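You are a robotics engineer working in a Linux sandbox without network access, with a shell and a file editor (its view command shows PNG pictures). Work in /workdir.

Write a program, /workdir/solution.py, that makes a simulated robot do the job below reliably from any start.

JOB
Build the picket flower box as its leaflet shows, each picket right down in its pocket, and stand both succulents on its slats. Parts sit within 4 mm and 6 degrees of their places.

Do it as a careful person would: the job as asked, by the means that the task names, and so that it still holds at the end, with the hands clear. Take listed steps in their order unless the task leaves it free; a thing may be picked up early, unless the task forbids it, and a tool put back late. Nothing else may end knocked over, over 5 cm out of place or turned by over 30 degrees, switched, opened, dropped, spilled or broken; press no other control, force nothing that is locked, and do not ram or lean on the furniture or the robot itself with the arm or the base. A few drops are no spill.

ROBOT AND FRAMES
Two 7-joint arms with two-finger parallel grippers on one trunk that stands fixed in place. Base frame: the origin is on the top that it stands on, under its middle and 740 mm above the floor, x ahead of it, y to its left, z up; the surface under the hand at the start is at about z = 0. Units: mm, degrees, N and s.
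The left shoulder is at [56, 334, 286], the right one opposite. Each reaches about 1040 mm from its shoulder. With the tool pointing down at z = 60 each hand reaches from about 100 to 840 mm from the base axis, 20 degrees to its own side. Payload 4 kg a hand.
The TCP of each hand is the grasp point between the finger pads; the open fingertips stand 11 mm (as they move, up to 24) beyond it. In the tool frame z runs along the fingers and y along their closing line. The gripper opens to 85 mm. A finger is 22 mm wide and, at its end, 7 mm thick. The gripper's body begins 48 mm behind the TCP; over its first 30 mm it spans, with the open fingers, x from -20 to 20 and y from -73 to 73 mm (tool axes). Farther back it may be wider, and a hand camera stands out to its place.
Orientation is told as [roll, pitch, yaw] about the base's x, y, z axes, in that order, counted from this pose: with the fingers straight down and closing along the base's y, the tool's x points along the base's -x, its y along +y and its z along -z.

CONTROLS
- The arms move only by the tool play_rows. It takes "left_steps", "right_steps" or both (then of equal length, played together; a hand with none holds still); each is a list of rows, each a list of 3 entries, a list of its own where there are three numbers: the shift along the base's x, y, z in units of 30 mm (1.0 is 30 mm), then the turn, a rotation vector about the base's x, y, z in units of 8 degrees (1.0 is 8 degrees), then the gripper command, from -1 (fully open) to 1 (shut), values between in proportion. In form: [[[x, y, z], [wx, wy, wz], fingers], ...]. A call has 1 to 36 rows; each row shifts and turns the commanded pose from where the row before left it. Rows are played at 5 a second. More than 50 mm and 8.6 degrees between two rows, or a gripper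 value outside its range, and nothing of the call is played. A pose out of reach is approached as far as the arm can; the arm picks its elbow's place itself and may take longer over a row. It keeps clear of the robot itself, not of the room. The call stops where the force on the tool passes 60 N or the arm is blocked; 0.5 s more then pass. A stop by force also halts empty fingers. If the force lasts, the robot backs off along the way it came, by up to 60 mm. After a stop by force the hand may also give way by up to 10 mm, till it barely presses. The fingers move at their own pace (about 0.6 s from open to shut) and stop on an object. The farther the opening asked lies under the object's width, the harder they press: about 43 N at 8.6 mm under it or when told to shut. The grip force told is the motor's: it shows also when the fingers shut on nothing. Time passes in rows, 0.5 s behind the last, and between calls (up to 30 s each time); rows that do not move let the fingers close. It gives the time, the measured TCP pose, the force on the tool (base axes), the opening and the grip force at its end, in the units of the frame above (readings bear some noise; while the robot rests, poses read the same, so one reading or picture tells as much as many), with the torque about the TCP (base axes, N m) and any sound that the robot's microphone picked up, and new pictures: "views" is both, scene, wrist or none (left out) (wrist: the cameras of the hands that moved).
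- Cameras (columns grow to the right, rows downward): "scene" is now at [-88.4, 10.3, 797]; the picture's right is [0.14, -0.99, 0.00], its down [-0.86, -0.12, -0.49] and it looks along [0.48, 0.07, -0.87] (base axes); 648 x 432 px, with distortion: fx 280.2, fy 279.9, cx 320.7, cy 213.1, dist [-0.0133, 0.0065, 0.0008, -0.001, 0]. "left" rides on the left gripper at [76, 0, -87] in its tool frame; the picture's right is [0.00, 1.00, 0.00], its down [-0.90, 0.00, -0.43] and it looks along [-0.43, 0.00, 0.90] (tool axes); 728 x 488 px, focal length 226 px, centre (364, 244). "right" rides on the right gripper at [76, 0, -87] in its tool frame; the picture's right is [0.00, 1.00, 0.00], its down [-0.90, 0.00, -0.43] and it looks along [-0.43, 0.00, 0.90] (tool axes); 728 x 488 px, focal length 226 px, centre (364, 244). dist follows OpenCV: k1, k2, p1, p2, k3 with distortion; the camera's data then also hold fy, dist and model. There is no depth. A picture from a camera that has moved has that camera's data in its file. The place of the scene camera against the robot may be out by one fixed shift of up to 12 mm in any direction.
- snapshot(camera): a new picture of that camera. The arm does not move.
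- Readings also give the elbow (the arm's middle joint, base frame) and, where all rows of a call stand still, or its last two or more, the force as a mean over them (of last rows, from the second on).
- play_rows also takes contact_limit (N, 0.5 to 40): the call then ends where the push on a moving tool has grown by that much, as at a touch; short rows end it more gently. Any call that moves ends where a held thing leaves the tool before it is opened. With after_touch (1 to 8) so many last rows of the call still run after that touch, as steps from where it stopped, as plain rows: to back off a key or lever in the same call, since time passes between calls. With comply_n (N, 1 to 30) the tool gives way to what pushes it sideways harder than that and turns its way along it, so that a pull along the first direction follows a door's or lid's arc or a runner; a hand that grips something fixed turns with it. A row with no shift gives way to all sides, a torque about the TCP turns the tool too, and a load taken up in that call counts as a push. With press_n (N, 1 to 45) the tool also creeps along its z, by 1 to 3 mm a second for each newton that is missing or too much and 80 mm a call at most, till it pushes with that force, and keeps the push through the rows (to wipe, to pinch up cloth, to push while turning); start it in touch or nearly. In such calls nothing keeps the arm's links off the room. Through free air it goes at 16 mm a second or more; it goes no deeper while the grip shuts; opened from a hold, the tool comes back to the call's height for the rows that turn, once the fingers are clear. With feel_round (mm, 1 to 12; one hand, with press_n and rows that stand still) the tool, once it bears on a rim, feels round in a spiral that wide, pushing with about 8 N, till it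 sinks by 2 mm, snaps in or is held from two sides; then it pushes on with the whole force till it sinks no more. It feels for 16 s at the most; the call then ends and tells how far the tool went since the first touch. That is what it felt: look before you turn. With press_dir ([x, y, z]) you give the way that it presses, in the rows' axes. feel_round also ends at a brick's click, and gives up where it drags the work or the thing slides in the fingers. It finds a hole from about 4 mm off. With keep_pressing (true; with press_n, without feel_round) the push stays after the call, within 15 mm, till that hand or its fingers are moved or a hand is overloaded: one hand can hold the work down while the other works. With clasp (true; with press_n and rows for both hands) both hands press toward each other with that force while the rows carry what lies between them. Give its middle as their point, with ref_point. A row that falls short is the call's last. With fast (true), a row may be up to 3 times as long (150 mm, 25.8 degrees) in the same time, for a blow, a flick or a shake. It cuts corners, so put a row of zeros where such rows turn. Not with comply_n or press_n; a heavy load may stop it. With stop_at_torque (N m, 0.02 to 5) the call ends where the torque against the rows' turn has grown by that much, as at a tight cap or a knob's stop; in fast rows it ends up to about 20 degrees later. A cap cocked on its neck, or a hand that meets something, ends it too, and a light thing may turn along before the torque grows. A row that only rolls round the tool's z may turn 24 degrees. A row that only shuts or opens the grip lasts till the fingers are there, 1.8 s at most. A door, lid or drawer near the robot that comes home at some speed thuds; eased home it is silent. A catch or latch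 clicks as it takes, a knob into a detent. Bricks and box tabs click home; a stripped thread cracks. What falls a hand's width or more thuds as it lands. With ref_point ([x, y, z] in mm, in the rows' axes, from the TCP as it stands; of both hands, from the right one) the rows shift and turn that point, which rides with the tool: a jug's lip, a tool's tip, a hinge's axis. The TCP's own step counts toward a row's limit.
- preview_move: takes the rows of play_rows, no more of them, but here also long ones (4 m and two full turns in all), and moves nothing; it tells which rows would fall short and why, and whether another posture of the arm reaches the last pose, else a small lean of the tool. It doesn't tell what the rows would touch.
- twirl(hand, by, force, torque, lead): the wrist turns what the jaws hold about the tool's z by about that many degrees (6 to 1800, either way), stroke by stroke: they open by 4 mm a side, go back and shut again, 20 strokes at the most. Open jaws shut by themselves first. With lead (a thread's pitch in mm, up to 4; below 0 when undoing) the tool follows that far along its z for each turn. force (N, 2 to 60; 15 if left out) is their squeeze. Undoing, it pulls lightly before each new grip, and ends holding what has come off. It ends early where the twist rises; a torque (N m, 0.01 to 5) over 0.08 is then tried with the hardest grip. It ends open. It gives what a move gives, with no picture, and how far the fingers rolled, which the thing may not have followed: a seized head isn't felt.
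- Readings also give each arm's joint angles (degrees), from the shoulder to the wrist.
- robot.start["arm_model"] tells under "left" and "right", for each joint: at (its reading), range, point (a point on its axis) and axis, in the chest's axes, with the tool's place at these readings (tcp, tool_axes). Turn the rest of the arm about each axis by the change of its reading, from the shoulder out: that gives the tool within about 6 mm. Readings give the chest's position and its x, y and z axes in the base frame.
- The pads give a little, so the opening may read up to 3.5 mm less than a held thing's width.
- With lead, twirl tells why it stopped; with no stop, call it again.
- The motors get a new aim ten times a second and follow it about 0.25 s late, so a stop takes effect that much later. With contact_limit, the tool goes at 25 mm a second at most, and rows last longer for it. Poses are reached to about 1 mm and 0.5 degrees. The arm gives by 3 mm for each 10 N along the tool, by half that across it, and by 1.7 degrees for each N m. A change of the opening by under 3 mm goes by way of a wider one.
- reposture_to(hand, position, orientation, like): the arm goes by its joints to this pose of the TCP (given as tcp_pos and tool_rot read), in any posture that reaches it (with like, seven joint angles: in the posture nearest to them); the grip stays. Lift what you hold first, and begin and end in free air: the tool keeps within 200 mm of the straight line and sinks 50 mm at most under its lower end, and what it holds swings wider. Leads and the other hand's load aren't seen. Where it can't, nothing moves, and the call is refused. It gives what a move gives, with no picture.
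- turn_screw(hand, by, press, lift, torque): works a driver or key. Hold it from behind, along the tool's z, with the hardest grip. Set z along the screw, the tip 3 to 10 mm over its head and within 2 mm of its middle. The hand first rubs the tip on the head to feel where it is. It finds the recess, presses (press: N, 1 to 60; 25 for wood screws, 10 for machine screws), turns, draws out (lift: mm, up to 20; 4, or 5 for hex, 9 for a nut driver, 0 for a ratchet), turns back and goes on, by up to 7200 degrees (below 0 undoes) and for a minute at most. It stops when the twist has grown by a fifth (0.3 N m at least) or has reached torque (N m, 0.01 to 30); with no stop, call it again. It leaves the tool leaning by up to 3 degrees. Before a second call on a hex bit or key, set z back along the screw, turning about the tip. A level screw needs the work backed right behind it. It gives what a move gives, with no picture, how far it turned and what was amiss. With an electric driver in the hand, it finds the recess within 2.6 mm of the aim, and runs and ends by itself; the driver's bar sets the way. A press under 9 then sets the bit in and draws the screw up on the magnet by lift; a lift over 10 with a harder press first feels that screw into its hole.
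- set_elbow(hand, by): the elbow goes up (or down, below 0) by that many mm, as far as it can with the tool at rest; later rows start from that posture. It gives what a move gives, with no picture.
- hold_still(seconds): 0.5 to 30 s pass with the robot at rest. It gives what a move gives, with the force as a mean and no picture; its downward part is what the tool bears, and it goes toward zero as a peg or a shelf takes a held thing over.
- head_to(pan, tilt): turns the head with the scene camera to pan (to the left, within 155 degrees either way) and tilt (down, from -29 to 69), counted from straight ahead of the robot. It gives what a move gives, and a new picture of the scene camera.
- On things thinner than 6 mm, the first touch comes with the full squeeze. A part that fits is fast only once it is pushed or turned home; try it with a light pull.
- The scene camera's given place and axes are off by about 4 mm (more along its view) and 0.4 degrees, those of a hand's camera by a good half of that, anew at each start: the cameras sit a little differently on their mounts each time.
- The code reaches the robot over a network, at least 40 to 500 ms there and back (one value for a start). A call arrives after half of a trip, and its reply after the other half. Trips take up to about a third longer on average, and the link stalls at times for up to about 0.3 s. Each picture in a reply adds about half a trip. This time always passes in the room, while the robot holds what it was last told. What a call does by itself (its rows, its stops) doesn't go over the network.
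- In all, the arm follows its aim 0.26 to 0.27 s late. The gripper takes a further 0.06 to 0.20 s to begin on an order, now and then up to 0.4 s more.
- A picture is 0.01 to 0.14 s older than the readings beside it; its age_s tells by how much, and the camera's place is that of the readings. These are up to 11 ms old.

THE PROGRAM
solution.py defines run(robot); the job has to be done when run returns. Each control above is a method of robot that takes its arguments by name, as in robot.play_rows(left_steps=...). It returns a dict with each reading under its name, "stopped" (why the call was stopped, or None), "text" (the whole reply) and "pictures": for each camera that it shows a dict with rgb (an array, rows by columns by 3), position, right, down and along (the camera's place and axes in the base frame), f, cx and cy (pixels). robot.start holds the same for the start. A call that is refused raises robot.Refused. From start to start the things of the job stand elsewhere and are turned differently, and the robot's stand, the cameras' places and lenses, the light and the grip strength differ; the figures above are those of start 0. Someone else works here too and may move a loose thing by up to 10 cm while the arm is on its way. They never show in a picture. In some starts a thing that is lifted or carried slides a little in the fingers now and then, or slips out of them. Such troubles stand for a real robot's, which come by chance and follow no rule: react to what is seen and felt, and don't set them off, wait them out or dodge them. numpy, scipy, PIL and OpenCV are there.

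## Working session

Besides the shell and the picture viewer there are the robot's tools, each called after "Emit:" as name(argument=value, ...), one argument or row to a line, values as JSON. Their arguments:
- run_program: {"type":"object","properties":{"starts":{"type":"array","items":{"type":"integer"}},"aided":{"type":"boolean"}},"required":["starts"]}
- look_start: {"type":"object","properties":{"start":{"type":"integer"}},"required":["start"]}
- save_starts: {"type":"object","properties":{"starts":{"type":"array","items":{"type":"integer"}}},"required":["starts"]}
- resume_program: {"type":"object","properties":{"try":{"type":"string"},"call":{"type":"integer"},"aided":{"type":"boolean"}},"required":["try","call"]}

Start 0 reads:
clock: 0.0
left_tcp_pos: [389.2, 244.9, 362.2]
left_tool_rot: [0.0, 0.0, 0.0]
left_contact_force: [0.1, -0.7, -0.2]
left_torque: [0.01, -0.01, 0.01]
left_finger_gap: 85.3
left_grasp_force: 0.2
left_joint angles: [-44.4, 36.0, -103.3, 90.9, 35.2, 97.0, 123.1]
left_elbow: [222.7, 509.6, 631.0]
right_tcp_pos: [367.3, -80.5, 330.5]
right_tool_rot: [0.0, 0.0, 0.0]
right_contact_force: [-0.4, -0.4, 0.3]
right_torque: [0.04, -0.03, 0.0]
right_finger_gap: 85.3
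right_grasp_force: 0.1
right_joint angles: [25.0, 12.9, -17.7, 88.1, 4.0, 79.6, 137.0]
right_elbow: [147.3, -297.4, 694.5]
chest position: [-0.1, -0.1, 285.9]
chest axes: [[1.0, -0.0002, 0.0], [0.0002, 1.0, 0.0], [0.0, 0.0, 1.0]]
head pan, tilt: [8.2, 60.7]
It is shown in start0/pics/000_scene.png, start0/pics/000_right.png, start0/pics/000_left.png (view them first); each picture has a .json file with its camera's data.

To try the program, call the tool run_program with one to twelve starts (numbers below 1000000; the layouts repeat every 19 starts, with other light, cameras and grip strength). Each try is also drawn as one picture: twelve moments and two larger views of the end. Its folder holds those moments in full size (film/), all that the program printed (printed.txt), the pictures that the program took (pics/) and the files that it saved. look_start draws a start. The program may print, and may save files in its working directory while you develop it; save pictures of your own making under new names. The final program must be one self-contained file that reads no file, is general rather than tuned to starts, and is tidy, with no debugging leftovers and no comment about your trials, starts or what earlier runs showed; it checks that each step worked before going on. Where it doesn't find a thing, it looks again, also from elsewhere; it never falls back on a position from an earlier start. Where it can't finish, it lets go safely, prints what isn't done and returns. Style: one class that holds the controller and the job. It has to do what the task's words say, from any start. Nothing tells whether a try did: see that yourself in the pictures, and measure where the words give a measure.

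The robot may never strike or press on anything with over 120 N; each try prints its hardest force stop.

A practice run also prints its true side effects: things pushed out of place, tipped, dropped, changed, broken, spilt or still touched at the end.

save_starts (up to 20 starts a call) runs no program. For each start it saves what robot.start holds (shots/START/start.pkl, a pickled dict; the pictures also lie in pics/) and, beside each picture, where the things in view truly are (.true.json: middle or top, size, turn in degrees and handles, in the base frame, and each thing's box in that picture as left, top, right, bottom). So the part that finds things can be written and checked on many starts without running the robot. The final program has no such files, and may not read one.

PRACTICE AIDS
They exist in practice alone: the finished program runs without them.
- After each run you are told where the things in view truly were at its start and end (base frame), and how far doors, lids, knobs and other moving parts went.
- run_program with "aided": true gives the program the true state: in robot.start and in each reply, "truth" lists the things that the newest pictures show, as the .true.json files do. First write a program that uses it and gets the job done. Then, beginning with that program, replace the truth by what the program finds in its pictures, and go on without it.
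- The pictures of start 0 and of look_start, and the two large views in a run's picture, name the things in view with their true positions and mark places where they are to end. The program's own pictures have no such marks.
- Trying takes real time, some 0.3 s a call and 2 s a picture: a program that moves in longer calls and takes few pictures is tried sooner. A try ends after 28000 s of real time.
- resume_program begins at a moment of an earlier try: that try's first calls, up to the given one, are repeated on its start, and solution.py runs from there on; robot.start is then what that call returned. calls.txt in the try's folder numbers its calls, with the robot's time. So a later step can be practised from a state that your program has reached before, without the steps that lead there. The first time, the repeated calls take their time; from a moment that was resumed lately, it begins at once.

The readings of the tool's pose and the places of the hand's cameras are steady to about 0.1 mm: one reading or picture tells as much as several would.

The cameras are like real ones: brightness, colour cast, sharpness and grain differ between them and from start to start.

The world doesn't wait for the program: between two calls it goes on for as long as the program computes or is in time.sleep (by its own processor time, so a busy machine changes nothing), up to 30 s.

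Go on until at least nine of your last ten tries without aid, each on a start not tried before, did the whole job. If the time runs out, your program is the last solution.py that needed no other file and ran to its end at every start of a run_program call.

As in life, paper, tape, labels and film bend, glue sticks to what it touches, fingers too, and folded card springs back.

```bash
cd /workdir; ls -laR . | head -50; cat start0/pics/*.json; nproc; free -g
```

```text
.:
total 16
drwxr-xr-x  4 agent agent 4096 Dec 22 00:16 .
drwxr-xr-x 22 root  root  4096 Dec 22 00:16 ..
drwxr-xr-x  2 agent agent 4096 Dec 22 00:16 pics
drwxr-xr-x  3 agent agent 4096 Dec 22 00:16 start0

./pics:
total 8
drwxr-xr-x 2 agent agent 4096 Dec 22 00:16 .
drwxr-xr-x 4 agent agent 4096 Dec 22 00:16 ..

./start0:
total 12
drwxr-xr-x 3 agent agent 4096 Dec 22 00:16 .
drwxr-xr-x 4 agent agent 4096 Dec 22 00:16 ..
drwxr-xr-x 2 agent agent 4096 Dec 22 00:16 pics

./start0/pics:
total 1452
drwxr-xr-x 2 agent agent   4096 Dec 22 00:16 .
drwxr-xr-x 3 agent agent   4096 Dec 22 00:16 ..
-rw-r--r-- 1 agent agent    192 Jan  1  1970 000_left.json
-rw-r--r-- 1 agent agent 525392 Jan  1  1970 000_left.png
-rw-r--r-- 1 agent agent    192 Jan  1  1970 000_right.json
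-rw-r--r-- 1 agent agent 477673 Jan  1  1970 000_right.png
-rw-r--r-- 1 agent agent    271 Jan  1  1970 000_scene.json
-rw-r--r-- 1 agent agent 456785 Jan  1  1970 000_scene.png
{"position": [313.1, 243.8, 449.6], "right": [-0.0006, 1.0, 0.0008], "down": [0.9025, 0.0003, 0.4306], "along": [0.4306, 0.0011, -0.9025], "f": 225.9, "cx": 364.0, "cy": 244.0, "age_s": 0.025}{"position": [292.6, -79.9, 418.4], "right": [-0.0008, 1.0, 0.0011], "down": [0.9027, 0.0002, 0.4304], "along": [0.4304, 0.0013, -0.9027], "f": 225.9, "cx": 364.0, "cy": 244.0, "age_s": 0.045}{"position": [-88.4, 10.3, 797.0], "right": [0.1424, -0.9898, 0.0], "down": [-0.8634, -0.1242, -0.489], "along": [0.4841, 0.0696, -0.8723], "f": 280.2, "cx": 320.7, "cy": 213.1, "fy": 279.9, "dist": [-0.0133, 0.0065, 0.0008, -0.001, 0], "model": "radial", "age_s": 0.049}2
               total        used        free      shared  buff/cache   available
Mem:               3           0           3           0           0           3
Swap:              0           0           0
```

View /workdir/start0/pics/000_scene.png

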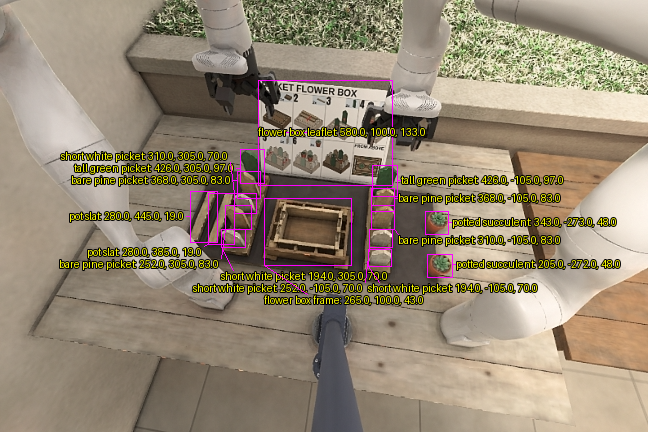

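View /workdir/start0/pics/000_right.png

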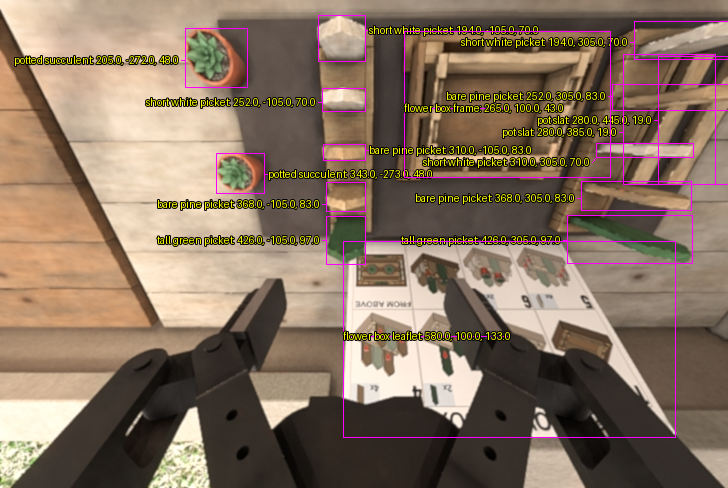

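View /workdir/start0/pics/000_left.png

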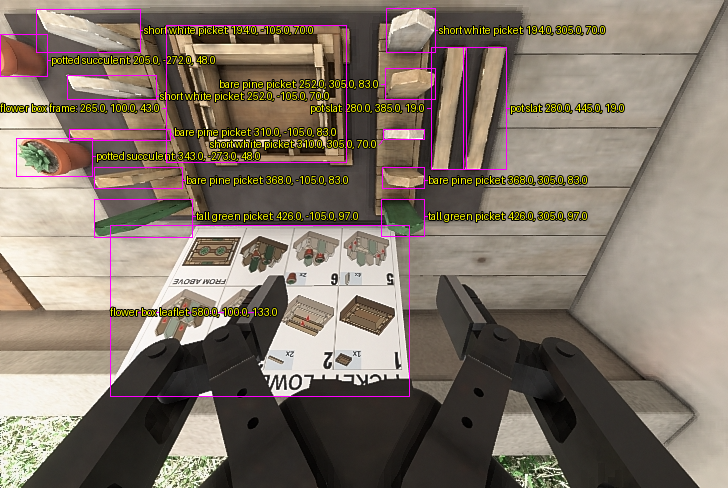

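Emit:
save_starts(
  starts=[0,1,2,3,4,5,6,7,8,9,10,11,12,13,14,15,16,17,18],
)

```text
shots/0: start.pkl, pics/000_scene.true.json, pics/000_right.true.json, pics/000_left.true.json
shots/1: start.pkl, pics/000_scene.true.json, pics/000_right.true.json, pics/000_left.true.json
shots/2: start.pkl, pics/000_scene.true.json, pics/000_right.true.json, pics/000_left.true.json
shots/3: start.pkl, pics/000_scene.true.json, pics/000_right.true.json, pics/000_left.true.json
shots/4: start.pkl, pics/000_scene.true.json, pics/000_right.true.json, pics/000_left.true.json
shots/5: start.pkl, pics/000_scene.true.json, pics/000_right.true.json, pics/000_left.true.json
shots/6: start.pkl, pics/000_scene.true.json, pics/000_right.true.json, pics/000_left.true.json
shots/7: start.pkl, pics/000_scene.true.json, pics/000_right.true.json, pics/000_left.true.json
shots/8: start.pkl, pics/000_scene.true.json, pics/000_right.true.json, pics/000_left.true.json
shots/9: start.pkl, pics/000_scene.true.json, pics/000_right.true.json, pics/000_left.true.json
shots/10: start.pkl, pics/000_scene.true.json, pics/000_right.true.json, pics/000_left.true.json
shots/11: start.pkl, pics/000_scene.true.json, pics/000_right.true.json, pics/000_left.true.json
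shots/12: start.pkl, pics/000_scene.true.json, pics/000_right.true.json, pics/000_left.true.json
shots/13: start.pkl, pics/000_scene.true.json, pics/000_right.true.json, pics/000_left.true.json
shots/14: start.pkl, pics/000_scene.true.json, pics/000_right.true.json, pics/000_left.true.json
shots/15: start.pkl, pics/000_scene.true.json, pics/000_right.true.json, pics/000_left.true.json
shots/16: start.pkl, pics/000_scene.true.json, pics/000_right.true.json, pics/000_left.true.json
shots/17: start.pkl, pics/000_scene.true.json, pics/000_right.true.json, pics/000_left.true.json
shots/18: start.pkl, pics/000_scene.true.json, pics/000_right.true.json, pics/000_left.true.json
```

```bash
cd /workdir; ls -R shots/0; cat shots/0/pics/000_scene.true.json; python3 -c "
import pickle
s=pickle.load(open('shots/0/start.pkl','rb'))
for k,v in s.items():
    if k=='pictures':
        for c,p in v.items(): print(c,{a:(b if a!='rgb' else b.shape) for a,b in p.items()})
    else: print(k,v)
"; python3 -c "import cv2,scipy,numpy,sys; print(cv2.__version__,scipy.__version__,numpy.__version__,sys.version)"; pip list 2>/dev/null
```

```text
shots/0:
pics
start.pkl

shots/0/pics:
000_left.json
000_left.png
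000_left.true.json
000_right.json
000_right.png
000_right.true.json
000_scene.json
000_scene.png
000_scene.true.json
{"time_s": 0.0, "things": [{"name": "pot slat", "centre": [280.0, 445.0, 19.0], "size": [175.0, 28.0, 14.0], "yaw": 0.0, "tilt": 0, "foot_top_z": [12.0, 26.0], "box": [190, 191, 217, 242]}, {"name": "potted succulent", "centre": [205.0, -272.0, 48.0], "size": [57.0, 57.0, 71.0], "yaw": 17.0, "tilt": 0, "foot_top_z": [12.0, 83.0], "box": [427, 254, 452, 277]}, {"name": "pot slat", "centre": [280.0, 385.0, 19.0], "size": [175.0, 28.0, 14.0], "yaw": 0.0, "tilt": 0, "foot_top_z": [12.0, 26.0], "box": [208, 193, 234, 244]}, {"name": "potted succulent", "centre": [343.0, -273.0, 48.0], "size": [57.0, 57.0, 71.0], "yaw": 2.0, "tilt": 0, "foot_top_z": [12.0, 83.0], "box": [425, 211, 448, 234]}, {"name": "tall green picket", "centre": [426.0, 305.0, 97.0], "size": [50.0, 12.0, 170.0], "yaw": -90.0, "tilt": 0, "foot_top_z": [12.0, 182.0], "box": [240, 149, 264, 183]}, {"name": "tall green picket", "centre": [426.0, -105.0, 97.0], "size": [50.0, 12.0, 170.0], "yaw": -90.0, "tilt": 0, "foot_top_z": [12.0, 182.0], "box": [372, 165, 397, 196]}, {"name": "bare pine picket", "centre": [368.0, 305.0, 83.0], "size": [50.0, 12.0, 142.0], "yaw": -90.0, "tilt": 0, "foot_top_z": [12.0, 154.0], "box": [237, 171, 260, 198]}, {"name": "bare pine picket", "centre": [368.0, -105.0, 83.0], "size": [50.0, 12.0, 142.0], "yaw": -90.0, "tilt": 0, "foot_top_z": [12.0, 154.0], "box": [371, 188, 394, 211]}, {"name": "bare pine picket", "centre": [252.0, 305.0, 83.0], "size": [50.0, 12.0, 142.0], "yaw": -90.0, "tilt": 0, "foot_top_z": [12.0, 154.0], "box": [225, 205, 251, 229]}, {"name": "bare pine picket", "centre": [310.0, -105.0, 83.0], "size": [50.0, 12.0, 142.0], "yaw": -90.0, "tilt": 0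, "foot_top_z": [12.0, 154.0], "box": [371, 205, 394, 229]}, {"name": "short white picket", "centre": [194.0, 305.0, 70.0], "size": [50.0, 12.0, 116.0], "yaw": -90.0, "tilt": 0, "foot_top_z": [12.0, 128.0], "box": [221, 229, 245, 247]}, {"name": "short white picket", "centre": [310.0, 305.0, 70.0], "size": [50.0, 12.0, 116.0], "yaw": -90.0, "tilt": 0, "foot_top_z": [12.0, 128.0], "box": [234, 193, 256, 213]}, {"name": "short white picket", "centre": [194.0, -105.0, 70.0], "size": [50.0, 12.0, 116.0], "yaw": -90.0, "tilt": 0, "foot_top_z": [12.0, 128.0], "box": [368, 249, 391, 266]}, {"name": "short white picket", "centre": [252.0, -105.0, 70.0], "size": [50.0, 12.0, 116.0], "yaw": -90.0, "tilt": 0, "foot_top_z": [12.0, 128.0], "box": [369, 229, 392, 247]}, {"name": "flower box frame", "centre": [265.0, 100.0, 43.0], "size": [228.0, 169.0, 62.0], "yaw": -90.0, "tilt": 0, "foot_top_z": [12.0, 74.0], "box": [264, 198, 351, 265]}, {"name": "flower box leaflet", "centre": [580.0, 100.0, 133.0], "size": [420.0, 193.0, 265.0], "yaw": -90.0, "tilt": 0, "foot_top_z": [0.0, 265.0], "box": [258, 80, 392, 185]}]}stopped None
text clock: 0.0
left_tcp_pos: [389.2, 244.9, 362.2]
left_tool_rot: [0.0, 0.0, 0.0]
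left_contact_force: [0.1, -0.7, -0.2]
left_torque: [0.01, -0.01, 0.01]
left_finger_gap: 85.3
left_grasp_force: 0.2
left_joint angles: [-44.4, 36.0, -103.3, 90.9, 35.2, 97.0, 123.1]
left_elbow: [222.7, 509.6, 631.0]
right_tcp_pos: [367.3, -80.5, 330.5]
right_tool_rot: [0.0, 0.0, 0.0]
right_contact_force: [-0.4, -0.4, 0.3]
right_torque: [0.04, -0.03, 0.0]
right_finger_gap: 85.3
right_grasp_force: 0.1
right_joint angles: [25.0, 12.9, -17.7, 88.1, 4.0, 79.6, 137.0]
right_elbow: [147.3, -297.4, 694.5]
chest position: [-0.1, -0.1, 285.9]
chest axes: [[1.0, -0.0002, 0.0], [0.0002, 1.0, 0.0], [0.0, 0.0, 1.0]]
head pan, tilt: [8.2, 60.7]
clock 0.0
left_tcp_pos [389.2, 244.9, 362.2]
left_tool_rot [0.0, 0.0, 0.0]
left_contact_force [0.1, -0.7, -0.2]
left_torque [0.01, -0.01, 0.01]
left_finger_gap 85.3
left_grasp_force 0.2
left_joint angles [-44.4, 36.0, -103.3, 90.9, 35.2, 97.0, 123.1]
left_elbow [222.7, 509.6, 631.0]
right_tcp_pos [367.3, -80.5, 330.5]
right_tool_rot [0.0, 0.0, 0.0]
right_contact_force [-0.4, -0.4, 0.3]
right_torque [0.04, -0.03, 0.0]
right_finger_gap 85.3
right_grasp_force 0.1
right_joint angles [25.0, 12.9, -17.7, 88.1, 4.0, 79.6, 137.0]
right_elbow [147.3, -297.4, 694.5]
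chest position [-0.1, -0.1, 285.9]
chest axes [[1.0, -0.0002, 0.0], [0.0002, 1.0, 0.0], [0.0, 0.0, 1.0]]
head pan, tilt [8.2, 60.7]
scene {'position': array([-88.4,  10.3, 797. ]), 'right': array([ 0.1424, -0.9898,  0.    ]), 'down': array([-0.8634, -0.1242, -0.489 ]), 'along': array([ 0.4841,  0.0696, -0.8723]), 'f': 280.2, 'cx': 320.7, 'cy': 213.1, 'fy': 279.9, 'dist': array([-0.0133,  0.0065,  0.0008, -0.001 ,  0.    ]), 'model': 'radial', 'age_s': 0.049, 'rgb': (432, 648, 3)}
right {'position': array([292.6, -79.9, 418.4]), 'right': array([-8.0e-04,  1.0e+00,  1.1e-03]), 'down': array([9.027e-01, 2.000e-04, 4.304e-01]), 'along': array([ 0.4304,  0.0013, -0.9027]), 'f': 225.9, 'cx': 364.0, 'cy': 244.0, 'age_s': 0.045, 'rgb': (488, 728, 3)}
left {'position': array([313.1, 243.8, 449.6]), 'right': array([-6.e-04,  1.e+00,  8.e-04]), 'down': array([9.025e-01, 3.000e-04, 4.306e-01]), 'along': array([ 0.4306,  0.0011, -0.9025]), 'f': 225.9, 'cx': 364.0, 'cy': 244.0, 'age_s': 0.025, 'rgb': (488, 728, 3)}
arm_model {'left': {'at': [-44.42, 36.01, -103.28, 90.93, 35.21, 96.98, 123.07], 'range': [[-175.0, 175.0], [-126.0, 126.0], [-175.0, 175.0], [2.0, 145.0], [-175.0, 175.0], [-117.0, 117.0], [-175.0, 175.0]], 'point': [[60.0, 330.0, -128.3], [56.2, 333.8, 0.0], [140.1, 425.0, 170.2], [223.9, 509.1, 344.0], [332.1, 333.3, 373.1], [389.4, 245.1, 386.0], [389.3, 244.9, 218.5]], 'axis': [[0.0, 0.0, -1.0], [-0.6999, 0.7142, 0.0], [0.4199, 0.4115, 0.8089], [0.723, 0.387, -0.5722], [0.5416, -0.8317, 0.1219], [0.838, 0.5457, 0.0001], [0.0003, -0.0003, -1.0]], 'slides': [False, False, False, False, False, False, False], 'tcp': [389.3, 244.9, 76.5], 'tool_axes': [[-1.0, 0.0, -0.0003], [0.0, 1.0, -0.0003], [0.0003, -0.0003, -1.0]]}, 'right': {'at': [25.01, 12.91, -17.68, 88.13, 3.96, 79.57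, 137.0], 'range': [[-175.0, 175.0], [-126.0, 126.0], [-175.0, 175.0], [2.0, 145.0], [-175.0, 175.0], [-117.0, 117.0], [-175.0, 175.0]], 'point': [[60.0, -330.0, -128.3], [62.3, -334.9, 0.0], [107.6, -320.8, 205.1], [145.9, -296.2, 410.6], [291.5, -151.7, 373.3], [367.6, -80.5, 354.1], [367.5, -80.4, 186.7]], 'axis': [[0.0, 0.0, 1.0], [-0.4228, 0.9062, 0.0], [-0.2025, -0.0945, -0.9747], [-0.6712, 0.7382, 0.0679], [-0.7193, -0.6707, 0.181], [-0.6819, 0.7314, 0.0], [0.0, 0.0, 1.0]], 'slides': [False, False, False, False, False, False, False], 'tcp': [367.5, -80.4, 44.6], 'tool_axes': [[-1.0, 0.0001, 0.0], [0.0001, 1.0, 0.0], [0.0, 0.0, -1.0]]}}
4.12.0 1.16.1 2.3.5 3.13.15 (main, Aug  5 2026, 12:25:43) [GCC 15.3.0]
```

```bash
cd /workdir; python3 -c "
import json,glob
for s in range(19):
    T={}
    for c in ['scene','left','right']:
        for t in json.load(open(f'shots/{s}/pics/000_{c}.true.json'))['things']:
            T[(t['name'],tuple(t['centre']))]=t
    print('---',s,len(T))
    for k,t in sorted(T.items()):
        print('  ',t['name'],t['centre'],t['size'],t['yaw'],t['tilt'],t['foot_top_z'], {a:b for a,b in t.items() if a not in ['name','centre','size','yaw','tilt','foot_top_z','box']})
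" | head -150
python3 -c "
import cv2,numpy as np
ims=[cv2.imread(f'shots/{s}/pics/000_scene.png') for s in range(19)]
ims.append(ims[0]*0)
for k in range(4):
    a=ims[k*6:k*6+6]
    while len(a)<6: a.append(ims[-1])
    cv2.imwrite(f'/tmp/m{k}.png',np.vstack([np.hstack(a[0:3]),np.hstack(a[3:6])]))
"
```

```text
--- 0 16
   bare pine picket [252.0, 305.0, 83.0] [50.0, 12.0, 142.0] -90.0 0 [12.0, 154.0] {}
   bare pine picket [310.0, -105.0, 83.0] [50.0, 12.0, 142.0] -90.0 0 [12.0, 154.0] {}
   bare pine picket [368.0, -105.0, 83.0] [50.0, 12.0, 142.0] -90.0 0 [12.0, 154.0] {}
   bare pine picket [368.0, 305.0, 83.0] [50.0, 12.0, 142.0] -90.0 0 [12.0, 154.0] {}
   flower box frame [265.0, 100.0, 43.0] [228.0, 169.0, 62.0] -90.0 0 [12.0, 74.0] {}
   flower box leaflet [580.0, 100.0, 133.0] [420.0, 193.0, 265.0] -90.0 0 [0.0, 265.0] {}
   pot slat [280.0, 385.0, 19.0] [175.0, 28.0, 14.0] 0.0 0 [12.0, 26.0] {}
   pot slat [280.0, 445.0, 19.0] [175.0, 28.0, 14.0] 0.0 0 [12.0, 26.0] {}
   potted succulent [205.0, -272.0, 48.0] [57.0, 57.0, 71.0] 17.0 0 [12.0, 83.0] {}
   potted succulent [343.0, -273.0, 48.0] [57.0, 57.0, 71.0] 2.0 0 [12.0, 83.0] {}
   short white picket [194.0, -105.0, 70.0] [50.0, 12.0, 116.0] -90.0 0 [12.0, 128.0] {}
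   short white picket [194.0, 305.0, 70.0] [50.0, 12.0, 116.0] -90.0 0 [12.0, 128.0] {}
   short white picket [252.0, -105.0, 70.0] [50.0, 12.0, 116.0] -90.0 0 [12.0, 128.0] {}
   short white picket [310.0, 305.0, 70.0] [50.0, 12.0, 116.0] -90.0 0 [12.0, 128.0] {}
   tall green picket [426.0, -105.0, 97.0] [50.0, 12.0, 170.0] -90.0 0 [12.0, 182.0] {}
   tall green picket [426.0, 305.0, 97.0] [50.0, 12.0, 170.0] -90.0 0 [12.0, 182.0] {}
--- 1 16
   bare pine picket [252.0, 105.0, 83.0] [50.0, 12.0, 142.0] -90.0 0 [12.0, 154.0] {}
   bare pine picket [310.0, -305.0, 83.0] [50.0, 12.0, 142.0] -90.0 0 [12.0, 154.0] {}
   bare pine picket [368.0, -305.0, 83.0] [50.0, 12.0, 142.0] -90.0 0 [12.0, 154.0] {}
   bare pine picket [368.0, 105.0, 83.0] [50.0, 12.0, 142.0] -90.0 0 [12.0, 154.0] {}
   flower box frame [265.0, -100.0, 43.0] [228.0, 169.0, 62.0] -90.0 0 [12.0, 74.0] {}
   flower box leaflet [594.0, -97.0, 133.0] [420.0, 193.0, 265.0] -90.0 0 [0.0, 265.0] {}
   pot slat [280.0, 185.0, 19.0] [175.0, 28.0, 14.0] 0.0 0 [12.0, 26.0] {}
   pot slat [280.0, 245.0, 19.0] [175.0, 28.0, 14.0] 0.0 0 [12.0, 26.0] {}
   potted succulent [179.0, -412.0, 48.0] [57.0, 57.0, 71.0] -71.0 0 [12.0, 83.0] {}
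   potted succulent [392.0, -430.0, 48.0] [57.0, 57.0, 71.0] 34.0 0 [12.0, 83.0] {}
   short white picket [194.0, -305.0, 70.0] [50.0, 12.0, 116.0] -90.0 0 [12.0, 128.0] {}
   short white picket [194.0, 105.0, 70.0] [50.0, 12.0, 116.0] -90.0 0 [12.0, 128.0] {}
   short white picket [252.0, -305.0, 70.0] [50.0, 12.0, 116.0] -90.0 0 [12.0, 128.0] {}
   short white picket [310.0, 105.0, 70.0] [50.0, 12.0, 116.0] -90.0 0 [12.0, 128.0] {}
   tall green picket [426.0, -305.0, 97.0] [50.0, 12.0, 170.0] -90.0 0 [12.0, 182.0] {}
   tall green picket [426.0, 105.0, 97.0] [50.0, 12.0, 170.0] -90.0 0 [12.0, 182.0] {}
--- 2 16
   bare pine picket [302.0, 105.0, 83.0] [50.0, 12.0, 142.0] -90.0 0 [12.0, 154.0] {}
   bare pine picket [360.0, -305.0, 83.0] [50.0, 12.0, 142.0] -90.0 0 [12.0, 154.0] {}
   bare pine picket [418.0, -305.0, 83.0] [50.0, 12.0, 142.0] -90.0 0 [12.0, 154.0] {}
   bare pine picket [418.0, 105.0, 83.0] [50.0, 12.0, 142.0] -90.0 0 [12.0, 154.0] {}
   flower box frame [315.0, -100.0, 43.0] [228.0, 169.0, 62.0] -90.0 0 [12.0, 74.0] {}
   flower box leaflet [641.0, -135.0, 133.0] [420.0, 193.0, 265.0] -92.0 0 [0.0, 265.0] {}
   pot slat [314.0, 166.0, 19.0] [175.0, 28.0, 14.0] -178.0 0 [12.0, 26.0] {}
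   pot slat [330.0, 245.0, 19.0] [175.0, 28.0, 14.0] 0.0 0 [12.0, 26.0] {}
   potted succulent [258.0, -467.0, 48.0] [57.0, 57.0, 71.0] 148.0 0 [12.0, 83.0] {}
   potted succulent [451.0, -401.0, 48.0] [57.0, 57.0, 71.0] 167.0 0 [12.0, 83.0] {}
   short white picket [244.0, -305.0, 70.0] [50.0, 12.0, 116.0] -90.0 0 [12.0, 128.0] {}
   short white picket [244.0, 105.0, 70.0] [50.0, 12.0, 116.0] -90.0 0 [12.0, 128.0] {}
   short white picket [302.0, -305.0, 70.0] [50.0, 12.0, 116.0] -90.0 0 [12.0, 128.0] {}
   short white picket [360.0, 105.0, 70.0] [50.0, 12.0, 116.0] -90.0 0 [12.0, 128.0] {}
   tall green picket [476.0, -305.0, 97.0] [50.0, 12.0, 170.0] -90.0 0 [12.0, 182.0] {}
   tall green picket [476.0, 105.0, 97.0] [50.0, 12.0, 170.0] -90.0 0 [12.0, 182.0] {}
--- 3 16
   bare pine picket [252.0, 205.0, 83.0] [50.0, 12.0, 142.0] -90.0 0 [12.0, 154.0] {}
   bare pine picket [310.0, -205.0, 83.0] [50.0, 12.0, 142.0] -90.0 0 [12.0, 154.0] {}
   bare pine picket [368.0, -205.0, 83.0] [50.0, 12.0, 142.0] -90.0 0 [12.0, 154.0] {}
   bare pine picket [368.0, 205.0, 83.0] [50.0, 12.0, 142.0] -90.0 0 [12.0, 154.0] {}
   flower box leaflet [591.0, -28.0, 133.0] [420.0, 193.0, 265.0] -87.0 0 [0.0, 265.0] {}
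   picket board [310.0, 0.0, 19.0] [760.0, 320.0, 38.0] -90.0 0 [0.0, 38.0] {}
   pot slat [280.0, 285.0, 19.0] [175.0, 28.0, 14.0] 0.0 0 [12.0, 26.0] {}
   pot slat [280.0, 345.0, 19.0] [175.0, 28.0, 14.0] 0.0 0 [12.0, 26.0] {}
   potted succulent [207.0, -341.0, 48.0] [57.0, 57.0, 71.0] -111.0 0 [12.0, 83.0] {}
   potted succulent [381.0, -308.0, 48.0] [57.0, 57.0, 71.0] -95.0 0 [12.0, 83.0] {}
   short white picket [194.0, -205.0, 70.0] [50.0, 12.0, 116.0] -90.0 0 [12.0, 128.0] {}
   short white picket [194.0, 205.0, 70.0] [50.0, 12.0, 116.0] -90.0 0 [12.0, 128.0] {}
   short white picket [252.0, -205.0, 70.0] [50.0, 12.0, 116.0] -90.0 0 [12.0, 128.0] {}
   short white picket [310.0, 205.0, 70.0] [50.0, 12.0, 116.0] -90.0 0 [12.0, 128.0] {}
   tall green picket [426.0, -205.0, 97.0] [50.0, 12.0, 170.0] -90.0 0 [12.0, 182.0] {}
   tall green picket [426.0, 205.0, 97.0] [50.0, 12.0, 170.0] -90.0 0 [12.0, 182.0] {}
--- 4 16
   bare pine picket [302.0, 155.0, 83.0] [50.0, 12.0, 142.0] -90.0 0 [12.0, 154.0] {}
   bare pine picket [360.0, -255.0, 83.0] [50.0, 12.0, 142.0] -90.0 0 [12.0, 154.0] {}
   bare pine picket [418.0, -255.0, 83.0] [50.0, 12.0, 142.0] -90.0 0 [12.0, 154.0] {}
   bare pine picket [418.0, 155.0, 83.0] [50.0, 12.0, 142.0] -90.0 0 [12.0, 154.0] {}
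   flower box frame [315.0, -50.0, 43.0] [228.0, 169.0, 62.0] -90.0 0 [12.0, 74.0] {}
   flower box leaflet [641.0, -85.0, 133.0] [420.0, 193.0, 265.0] -91.0 0 [0.0, 265.0] {}
   pot slat [330.0, 235.0, 19.0] [175.0, 28.0, 14.0] 0.0 0 [12.0, 26.0] {}
   pot slat [330.0, 295.0, 19.0] [175.0, 28.0, 14.0] 0.0 0 [12.0, 26.0] {}
   potted succulent [221.0, -399.0, 48.0] [57.0, 57.0, 71.0] -149.0 0 [12.0, 83.0] {}
   potted succulent [428.0, -415.0, 48.0] [57.0, 57.0, 71.0] 80.0 0 [12.0, 83.0] {}
   short white picket [244.0, -255.0, 70.0] [50.0, 12.0, 116.0] -90.0 0 [12.0, 128.0] {}
   short white picket [244.0, 155.0, 70.0] [50.0, 12.0, 116.0] -90.0 0 [12.0, 128.0] {}
   short white picket [302.0, -255.0, 70.0] [50.0, 12.0, 116.0] -90.0 0 [12.0, 128.0] {}
   short white picket [360.0, 155.0, 70.0] [50.0, 12.0, 116.0] -90.0 0 [12.0, 128.0] {}
   tall green picket [476.0, -255.0, 97.0] [50.0, 12.0, 170.0] -90.0 0 [12.0, 182.0] {}
   tall green picket [476.0, 155.0, 97.0] [50.0, 12.0, 170.0] -90.0 0 [12.0, 182.0] {}
--- 5 16
   bare pine picket [302.0, 155.0, 83.0] [50.0, 12.0, 142.0] -90.0 0 [12.0, 154.0] {}
   bare pine picket [360.0, -255.0, 83.0] [50.0, 12.0, 142.0] -90.0 0 [12.0, 154.0] {}
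   bare pine picket [418.0, -255.0, 83.0] [50.0, 12.0, 142.0] -90.0 0 [12.0, 154.0] {}
   bare pine picket [418.0, 155.0, 83.0] [50.0, 12.0, 142.0] -90.0 0 [12.0, 154.0] {}
   flower box frame [315.0, -50.0, 43.0] [228.0, 169.0, 62.0] -90.0 0 [12.0, 74.0] {}
   flower box leaflet [642.0, 29.0, 133.0] [420.0, 193.0, 265.0] -92.0 0 [0.0, 265.0] {}
   pot slat [330.0, 235.0, 19.0] [175.0, 28.0, 14.0] 0.0 0 [12.0, 26.0] {}
   pot slat [330.0, 295.0, 19.0] [175.0, 28.0, 14.0] 0.0 0 [12.0, 26.0] {}
   potted succulent [258.0, -334.0, 48.0] [57.0, 57.0, 71.0] -155.0 0 [12.0, 83.0] {}
   potted succulent [393.0, -324.0, 48.0] [57.0, 57.0, 71.0] 178.0 0 [12.0, 83.0] {}
   short white picket [244.0, -255.0, 70.0] [50.0, 12.0, 116.0] -90.0 0 [12.0, 128.0] {}
   short white picket [244.0, 155.0, 70.0] [50.0, 12.0, 116.0] -90.0 0 [12.0, 128.0] {}
   short white picket [302.0, -255.0, 70.0] [50.0, 12.0, 116.0] -90.0 0 [12.0, 128.0] {}
   short white picket [360.0, 155.0, 70.0] [50.0, 12.0, 116.0] -90.0 0 [12.0, 128.0] {}
   tall green picket [476.0, -255.0, 97.0] [50.0, 12.0, 170.0] -90.0 0 [12.0, 182.0] {}
   tall green picket [476.0, 155.0, 97.0] [50.0, 12.0, 170.0] -90.0 0 [12.0, 182.0] {}
--- 6 16
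   bare pine picket [252.0, 205.0, 83.0] [50.0, 12.0, 142.0] -90.0 0 [12.0, 154.0] {}
   bare pine picket [310.0, -205.0, 83.0] [50.0, 12.0, 142.0] -90.0 0 [12.0, 154.0] {}
   bare pine picket [368.0, -205.0, 83.0] [50.0, 12.0, 142.0] -90.0 0 [12.0, 154.0] {}
   bare pine picket [368.0, 205.0, 83.0] [50.0, 12.0, 142.0] -90.0 0 [12.0, 154.0] {}
   flower box frame [265.0, 0.0, 43.0] [228.0, 169.0, 62.0] -90.0 0 [12.0, 74.0] {}
   flower box leaflet [591.0, -27.0, 133.0] [420.0, 193.0, 265.0] -87.0 0 [0.0, 265.0] {}
   pot slat [280.0, 285.0, 19.0] [175.0, 28.0, 14.0] 0.0 0 [12.0, 26.0] {}
   pot slat [280.0, 345.0, 19.0] [175.0, 28.0, 14.0] 0.0 0 [12.0, 26.0] {}
   potted succulent [195.0, -346.0, 48.0] [57.0, 57.0, 71.0] 91.0 0 [12.0, 83.0] {}
   potted succulent [392.0, -303.0, 48.0] [57.0, 57.0, 71.0] -151.0 0 [12.0, 83.0] {}
   short white picket [194.0, -205.0, 70.0] [50.0, 12.0, 116.0] -90.0 0 [12.0, 128.0] {}
   short white picket [194.0, 205.0, 70.0] [50.0, 12.0, 116.0] -90.0 0 [12.0, 128.0] {}
   short white picket [252.0, -205.0, 70.0] [50.0, 12.0, 116.0] -90.0 0 [12.0, 128.0] {}
   short white picket [310.0, 205.0, 70.0] [50.0, 12.0, 116.0] -90.0 0 [12.0, 128.0] {}
   tall green picket [426.0, -205.0, 97.0] [50.0, 12.0, 170.0] -90.0 0 [12.0, 182.0] {}
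   tall green picket [426.0, 205.0, 97.0] [50.0, 12.0, 170.0] -90.0 0 [12.0, 182.0] {}
--- 7 16
   bare pine picket [302.0, 155.0, 83.0] [50.0, 12.0, 142.0] -90.0 0 [12.0, 154.0] {}
   bare pine picket [360.0, -255.0, 83.0] [50.0, 12.0, 142.0] -90.0 0 [12.0, 154.0] {}
   bare pine picket [418.0, -255.0, 83.0] [50.0, 12.0, 142.0] -90.0 0 [12.0, 154.0] {}
   bare pine picket [418.0, 155.0, 83.0] [50.0, 12.0, 142.0] -90.0 0 [12.0, 154.0] {}
   flower box frame [315.0, -50.0, 43.0] [228.0, 169.0, 62.0] -90.0 0 [12.0, 74.0] {}
   flower box leaflet [643.0, -19.0, 133.0] [420.0, 193.0, 265.0] -90.0 0 [0.0, 265.0] {}
   pot slat [330.0, 235.0, 19.0] [175.0, 28.0, 14.0] 0.0 0 [12.0, 26.0] {}
   pot slat [330.0, 295.0, 19.0] [175.0, 28.0, 14.0] 0.0 0 [12.0, 26.0] {}
   potted succulent [241.0, -341.0, 48.0] [57.0, 57.0, 71.0] -129.0 0 [12.0, 83.0] {}
   potted succulent [431.0, -468.0, 26.0] [57.0, 57.0, 71.0] -162.0 79 [-19.0, 72.0] {}
   short white picket [244.0, -255.0, 70.0] [50.0, 12.0, 116.0] -90.0 0 [12.0, 128.0] {}
   short white picket [244.0, 155.0, 70.0] [50.0, 12.0, 116.0] -90.0 0 [12.0, 128.0] {}
   short white picket [302.0, -255.0, 70.0] [50.0, 12.0, 116.0] -90.0 0 [12.0, 128.0] {}
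   short white picket [360.0, 155.0, 70.0] [50.0, 12.0, 116.0] -90.0 0 [12.0, 128.0] {}
   tall green picket [476.0, -255.0, 97.0] [50.0, 12.0, 170.0] -90.0 0 [12.0, 182.0] {}
   tall green picket [476.0, 155.0, 97.0] [50.0, 12.0, 170.0] -90.0 0 [12.0, 182.0] {}
--- 8 16
   bare pine picket [252.0, 205.0, 83.0] [50.0, 12.0, 142.0] -90.0 0 [12.0, 154.0] {}
   bare pine picket [310.0, -205.0, 83.0] [50.0, 12.0, 142.0] -90.0 0 [12.0, 154.0] {}
   bare pine picket [368.0, -205.0, 83.0] [50.0, 12.0, 142.0] -90.0 0 [12.0, 154.0] {}
   bare pine picket [368.0, 205.0, 83.0] [50.0, 12.0, 142.0] -90.0 0 [12.0, 154.0] {}
   flower box frame [265.0, 0.0, 43.0] [228.0, 169.0, 62.0] -90.0 0 [12.0, 74.0] {}
   flower box leaflet [580.0, 0.0, 133.0] [420.0, 193.0, 265.0] -90.0 0 [0.0, 265.0] {}
   pot slat [280.0, 285.0, 19.0] [175.0, 28.0, 14.0] 0.0 0 [12.0, 26.0] {}
   pot slat [280.0, 345.0, 19.0] [175.0, 28.0, 14.0] 0.0 0 [12.0, 26.0] {}
   potted succulent [200.0, -297.0, 48.0] [57.0, 57.0, 71.0] -55.0 0 [12.0, 83.0] {}
   potted succulent [384.0, -322.0, 48.0] [57.0, 57.0, 71.0] 149.0 0 [12.0, 83.0] {}
   short white picket [194.0, -205.0, 70.0] [50.0, 12.0, 116.0] -90.0 0 [12.0, 128.0] {}
   short white picket [194.0, 205.0, 70.0] [50.0, 12.0, 116.0] -90.0 0 [12.0, 128.0] {}
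   short white picket [252.0, -205.0, 70.0] [50.0, 12.0, 116.0] -90.0 0 [12.0, 128.0] {}Traceback (most recent call last):
  File "<string>", line 10, in <module>
    print('  ',t['name'],t['centre'],t['size'],t['yaw'],t['tilt'],t['foot_top_z'], {a:b for a,b in t.items() if a not in ['name','centre','size','yaw','tilt','foot_top_z','box']})
    ~~~~~^^^^^^^^^^^^^^^^^^^^^^^^^^^^^^^^^^^^^^^^^^^^^^^^^^^^^^^^^^^^^^^^^^^^^^^^^^^^^^^^^^^^^^^^^^^^^^^^^^^^^^^^^^^^^^^^^^^^^^^^^^^^^^^^^^^^^^^^^^^^^^^^^^^^^^^^^^^^^^^^^^^^^^^^^^
BrokenPipeError: [Errno 32] Broken pipe
```

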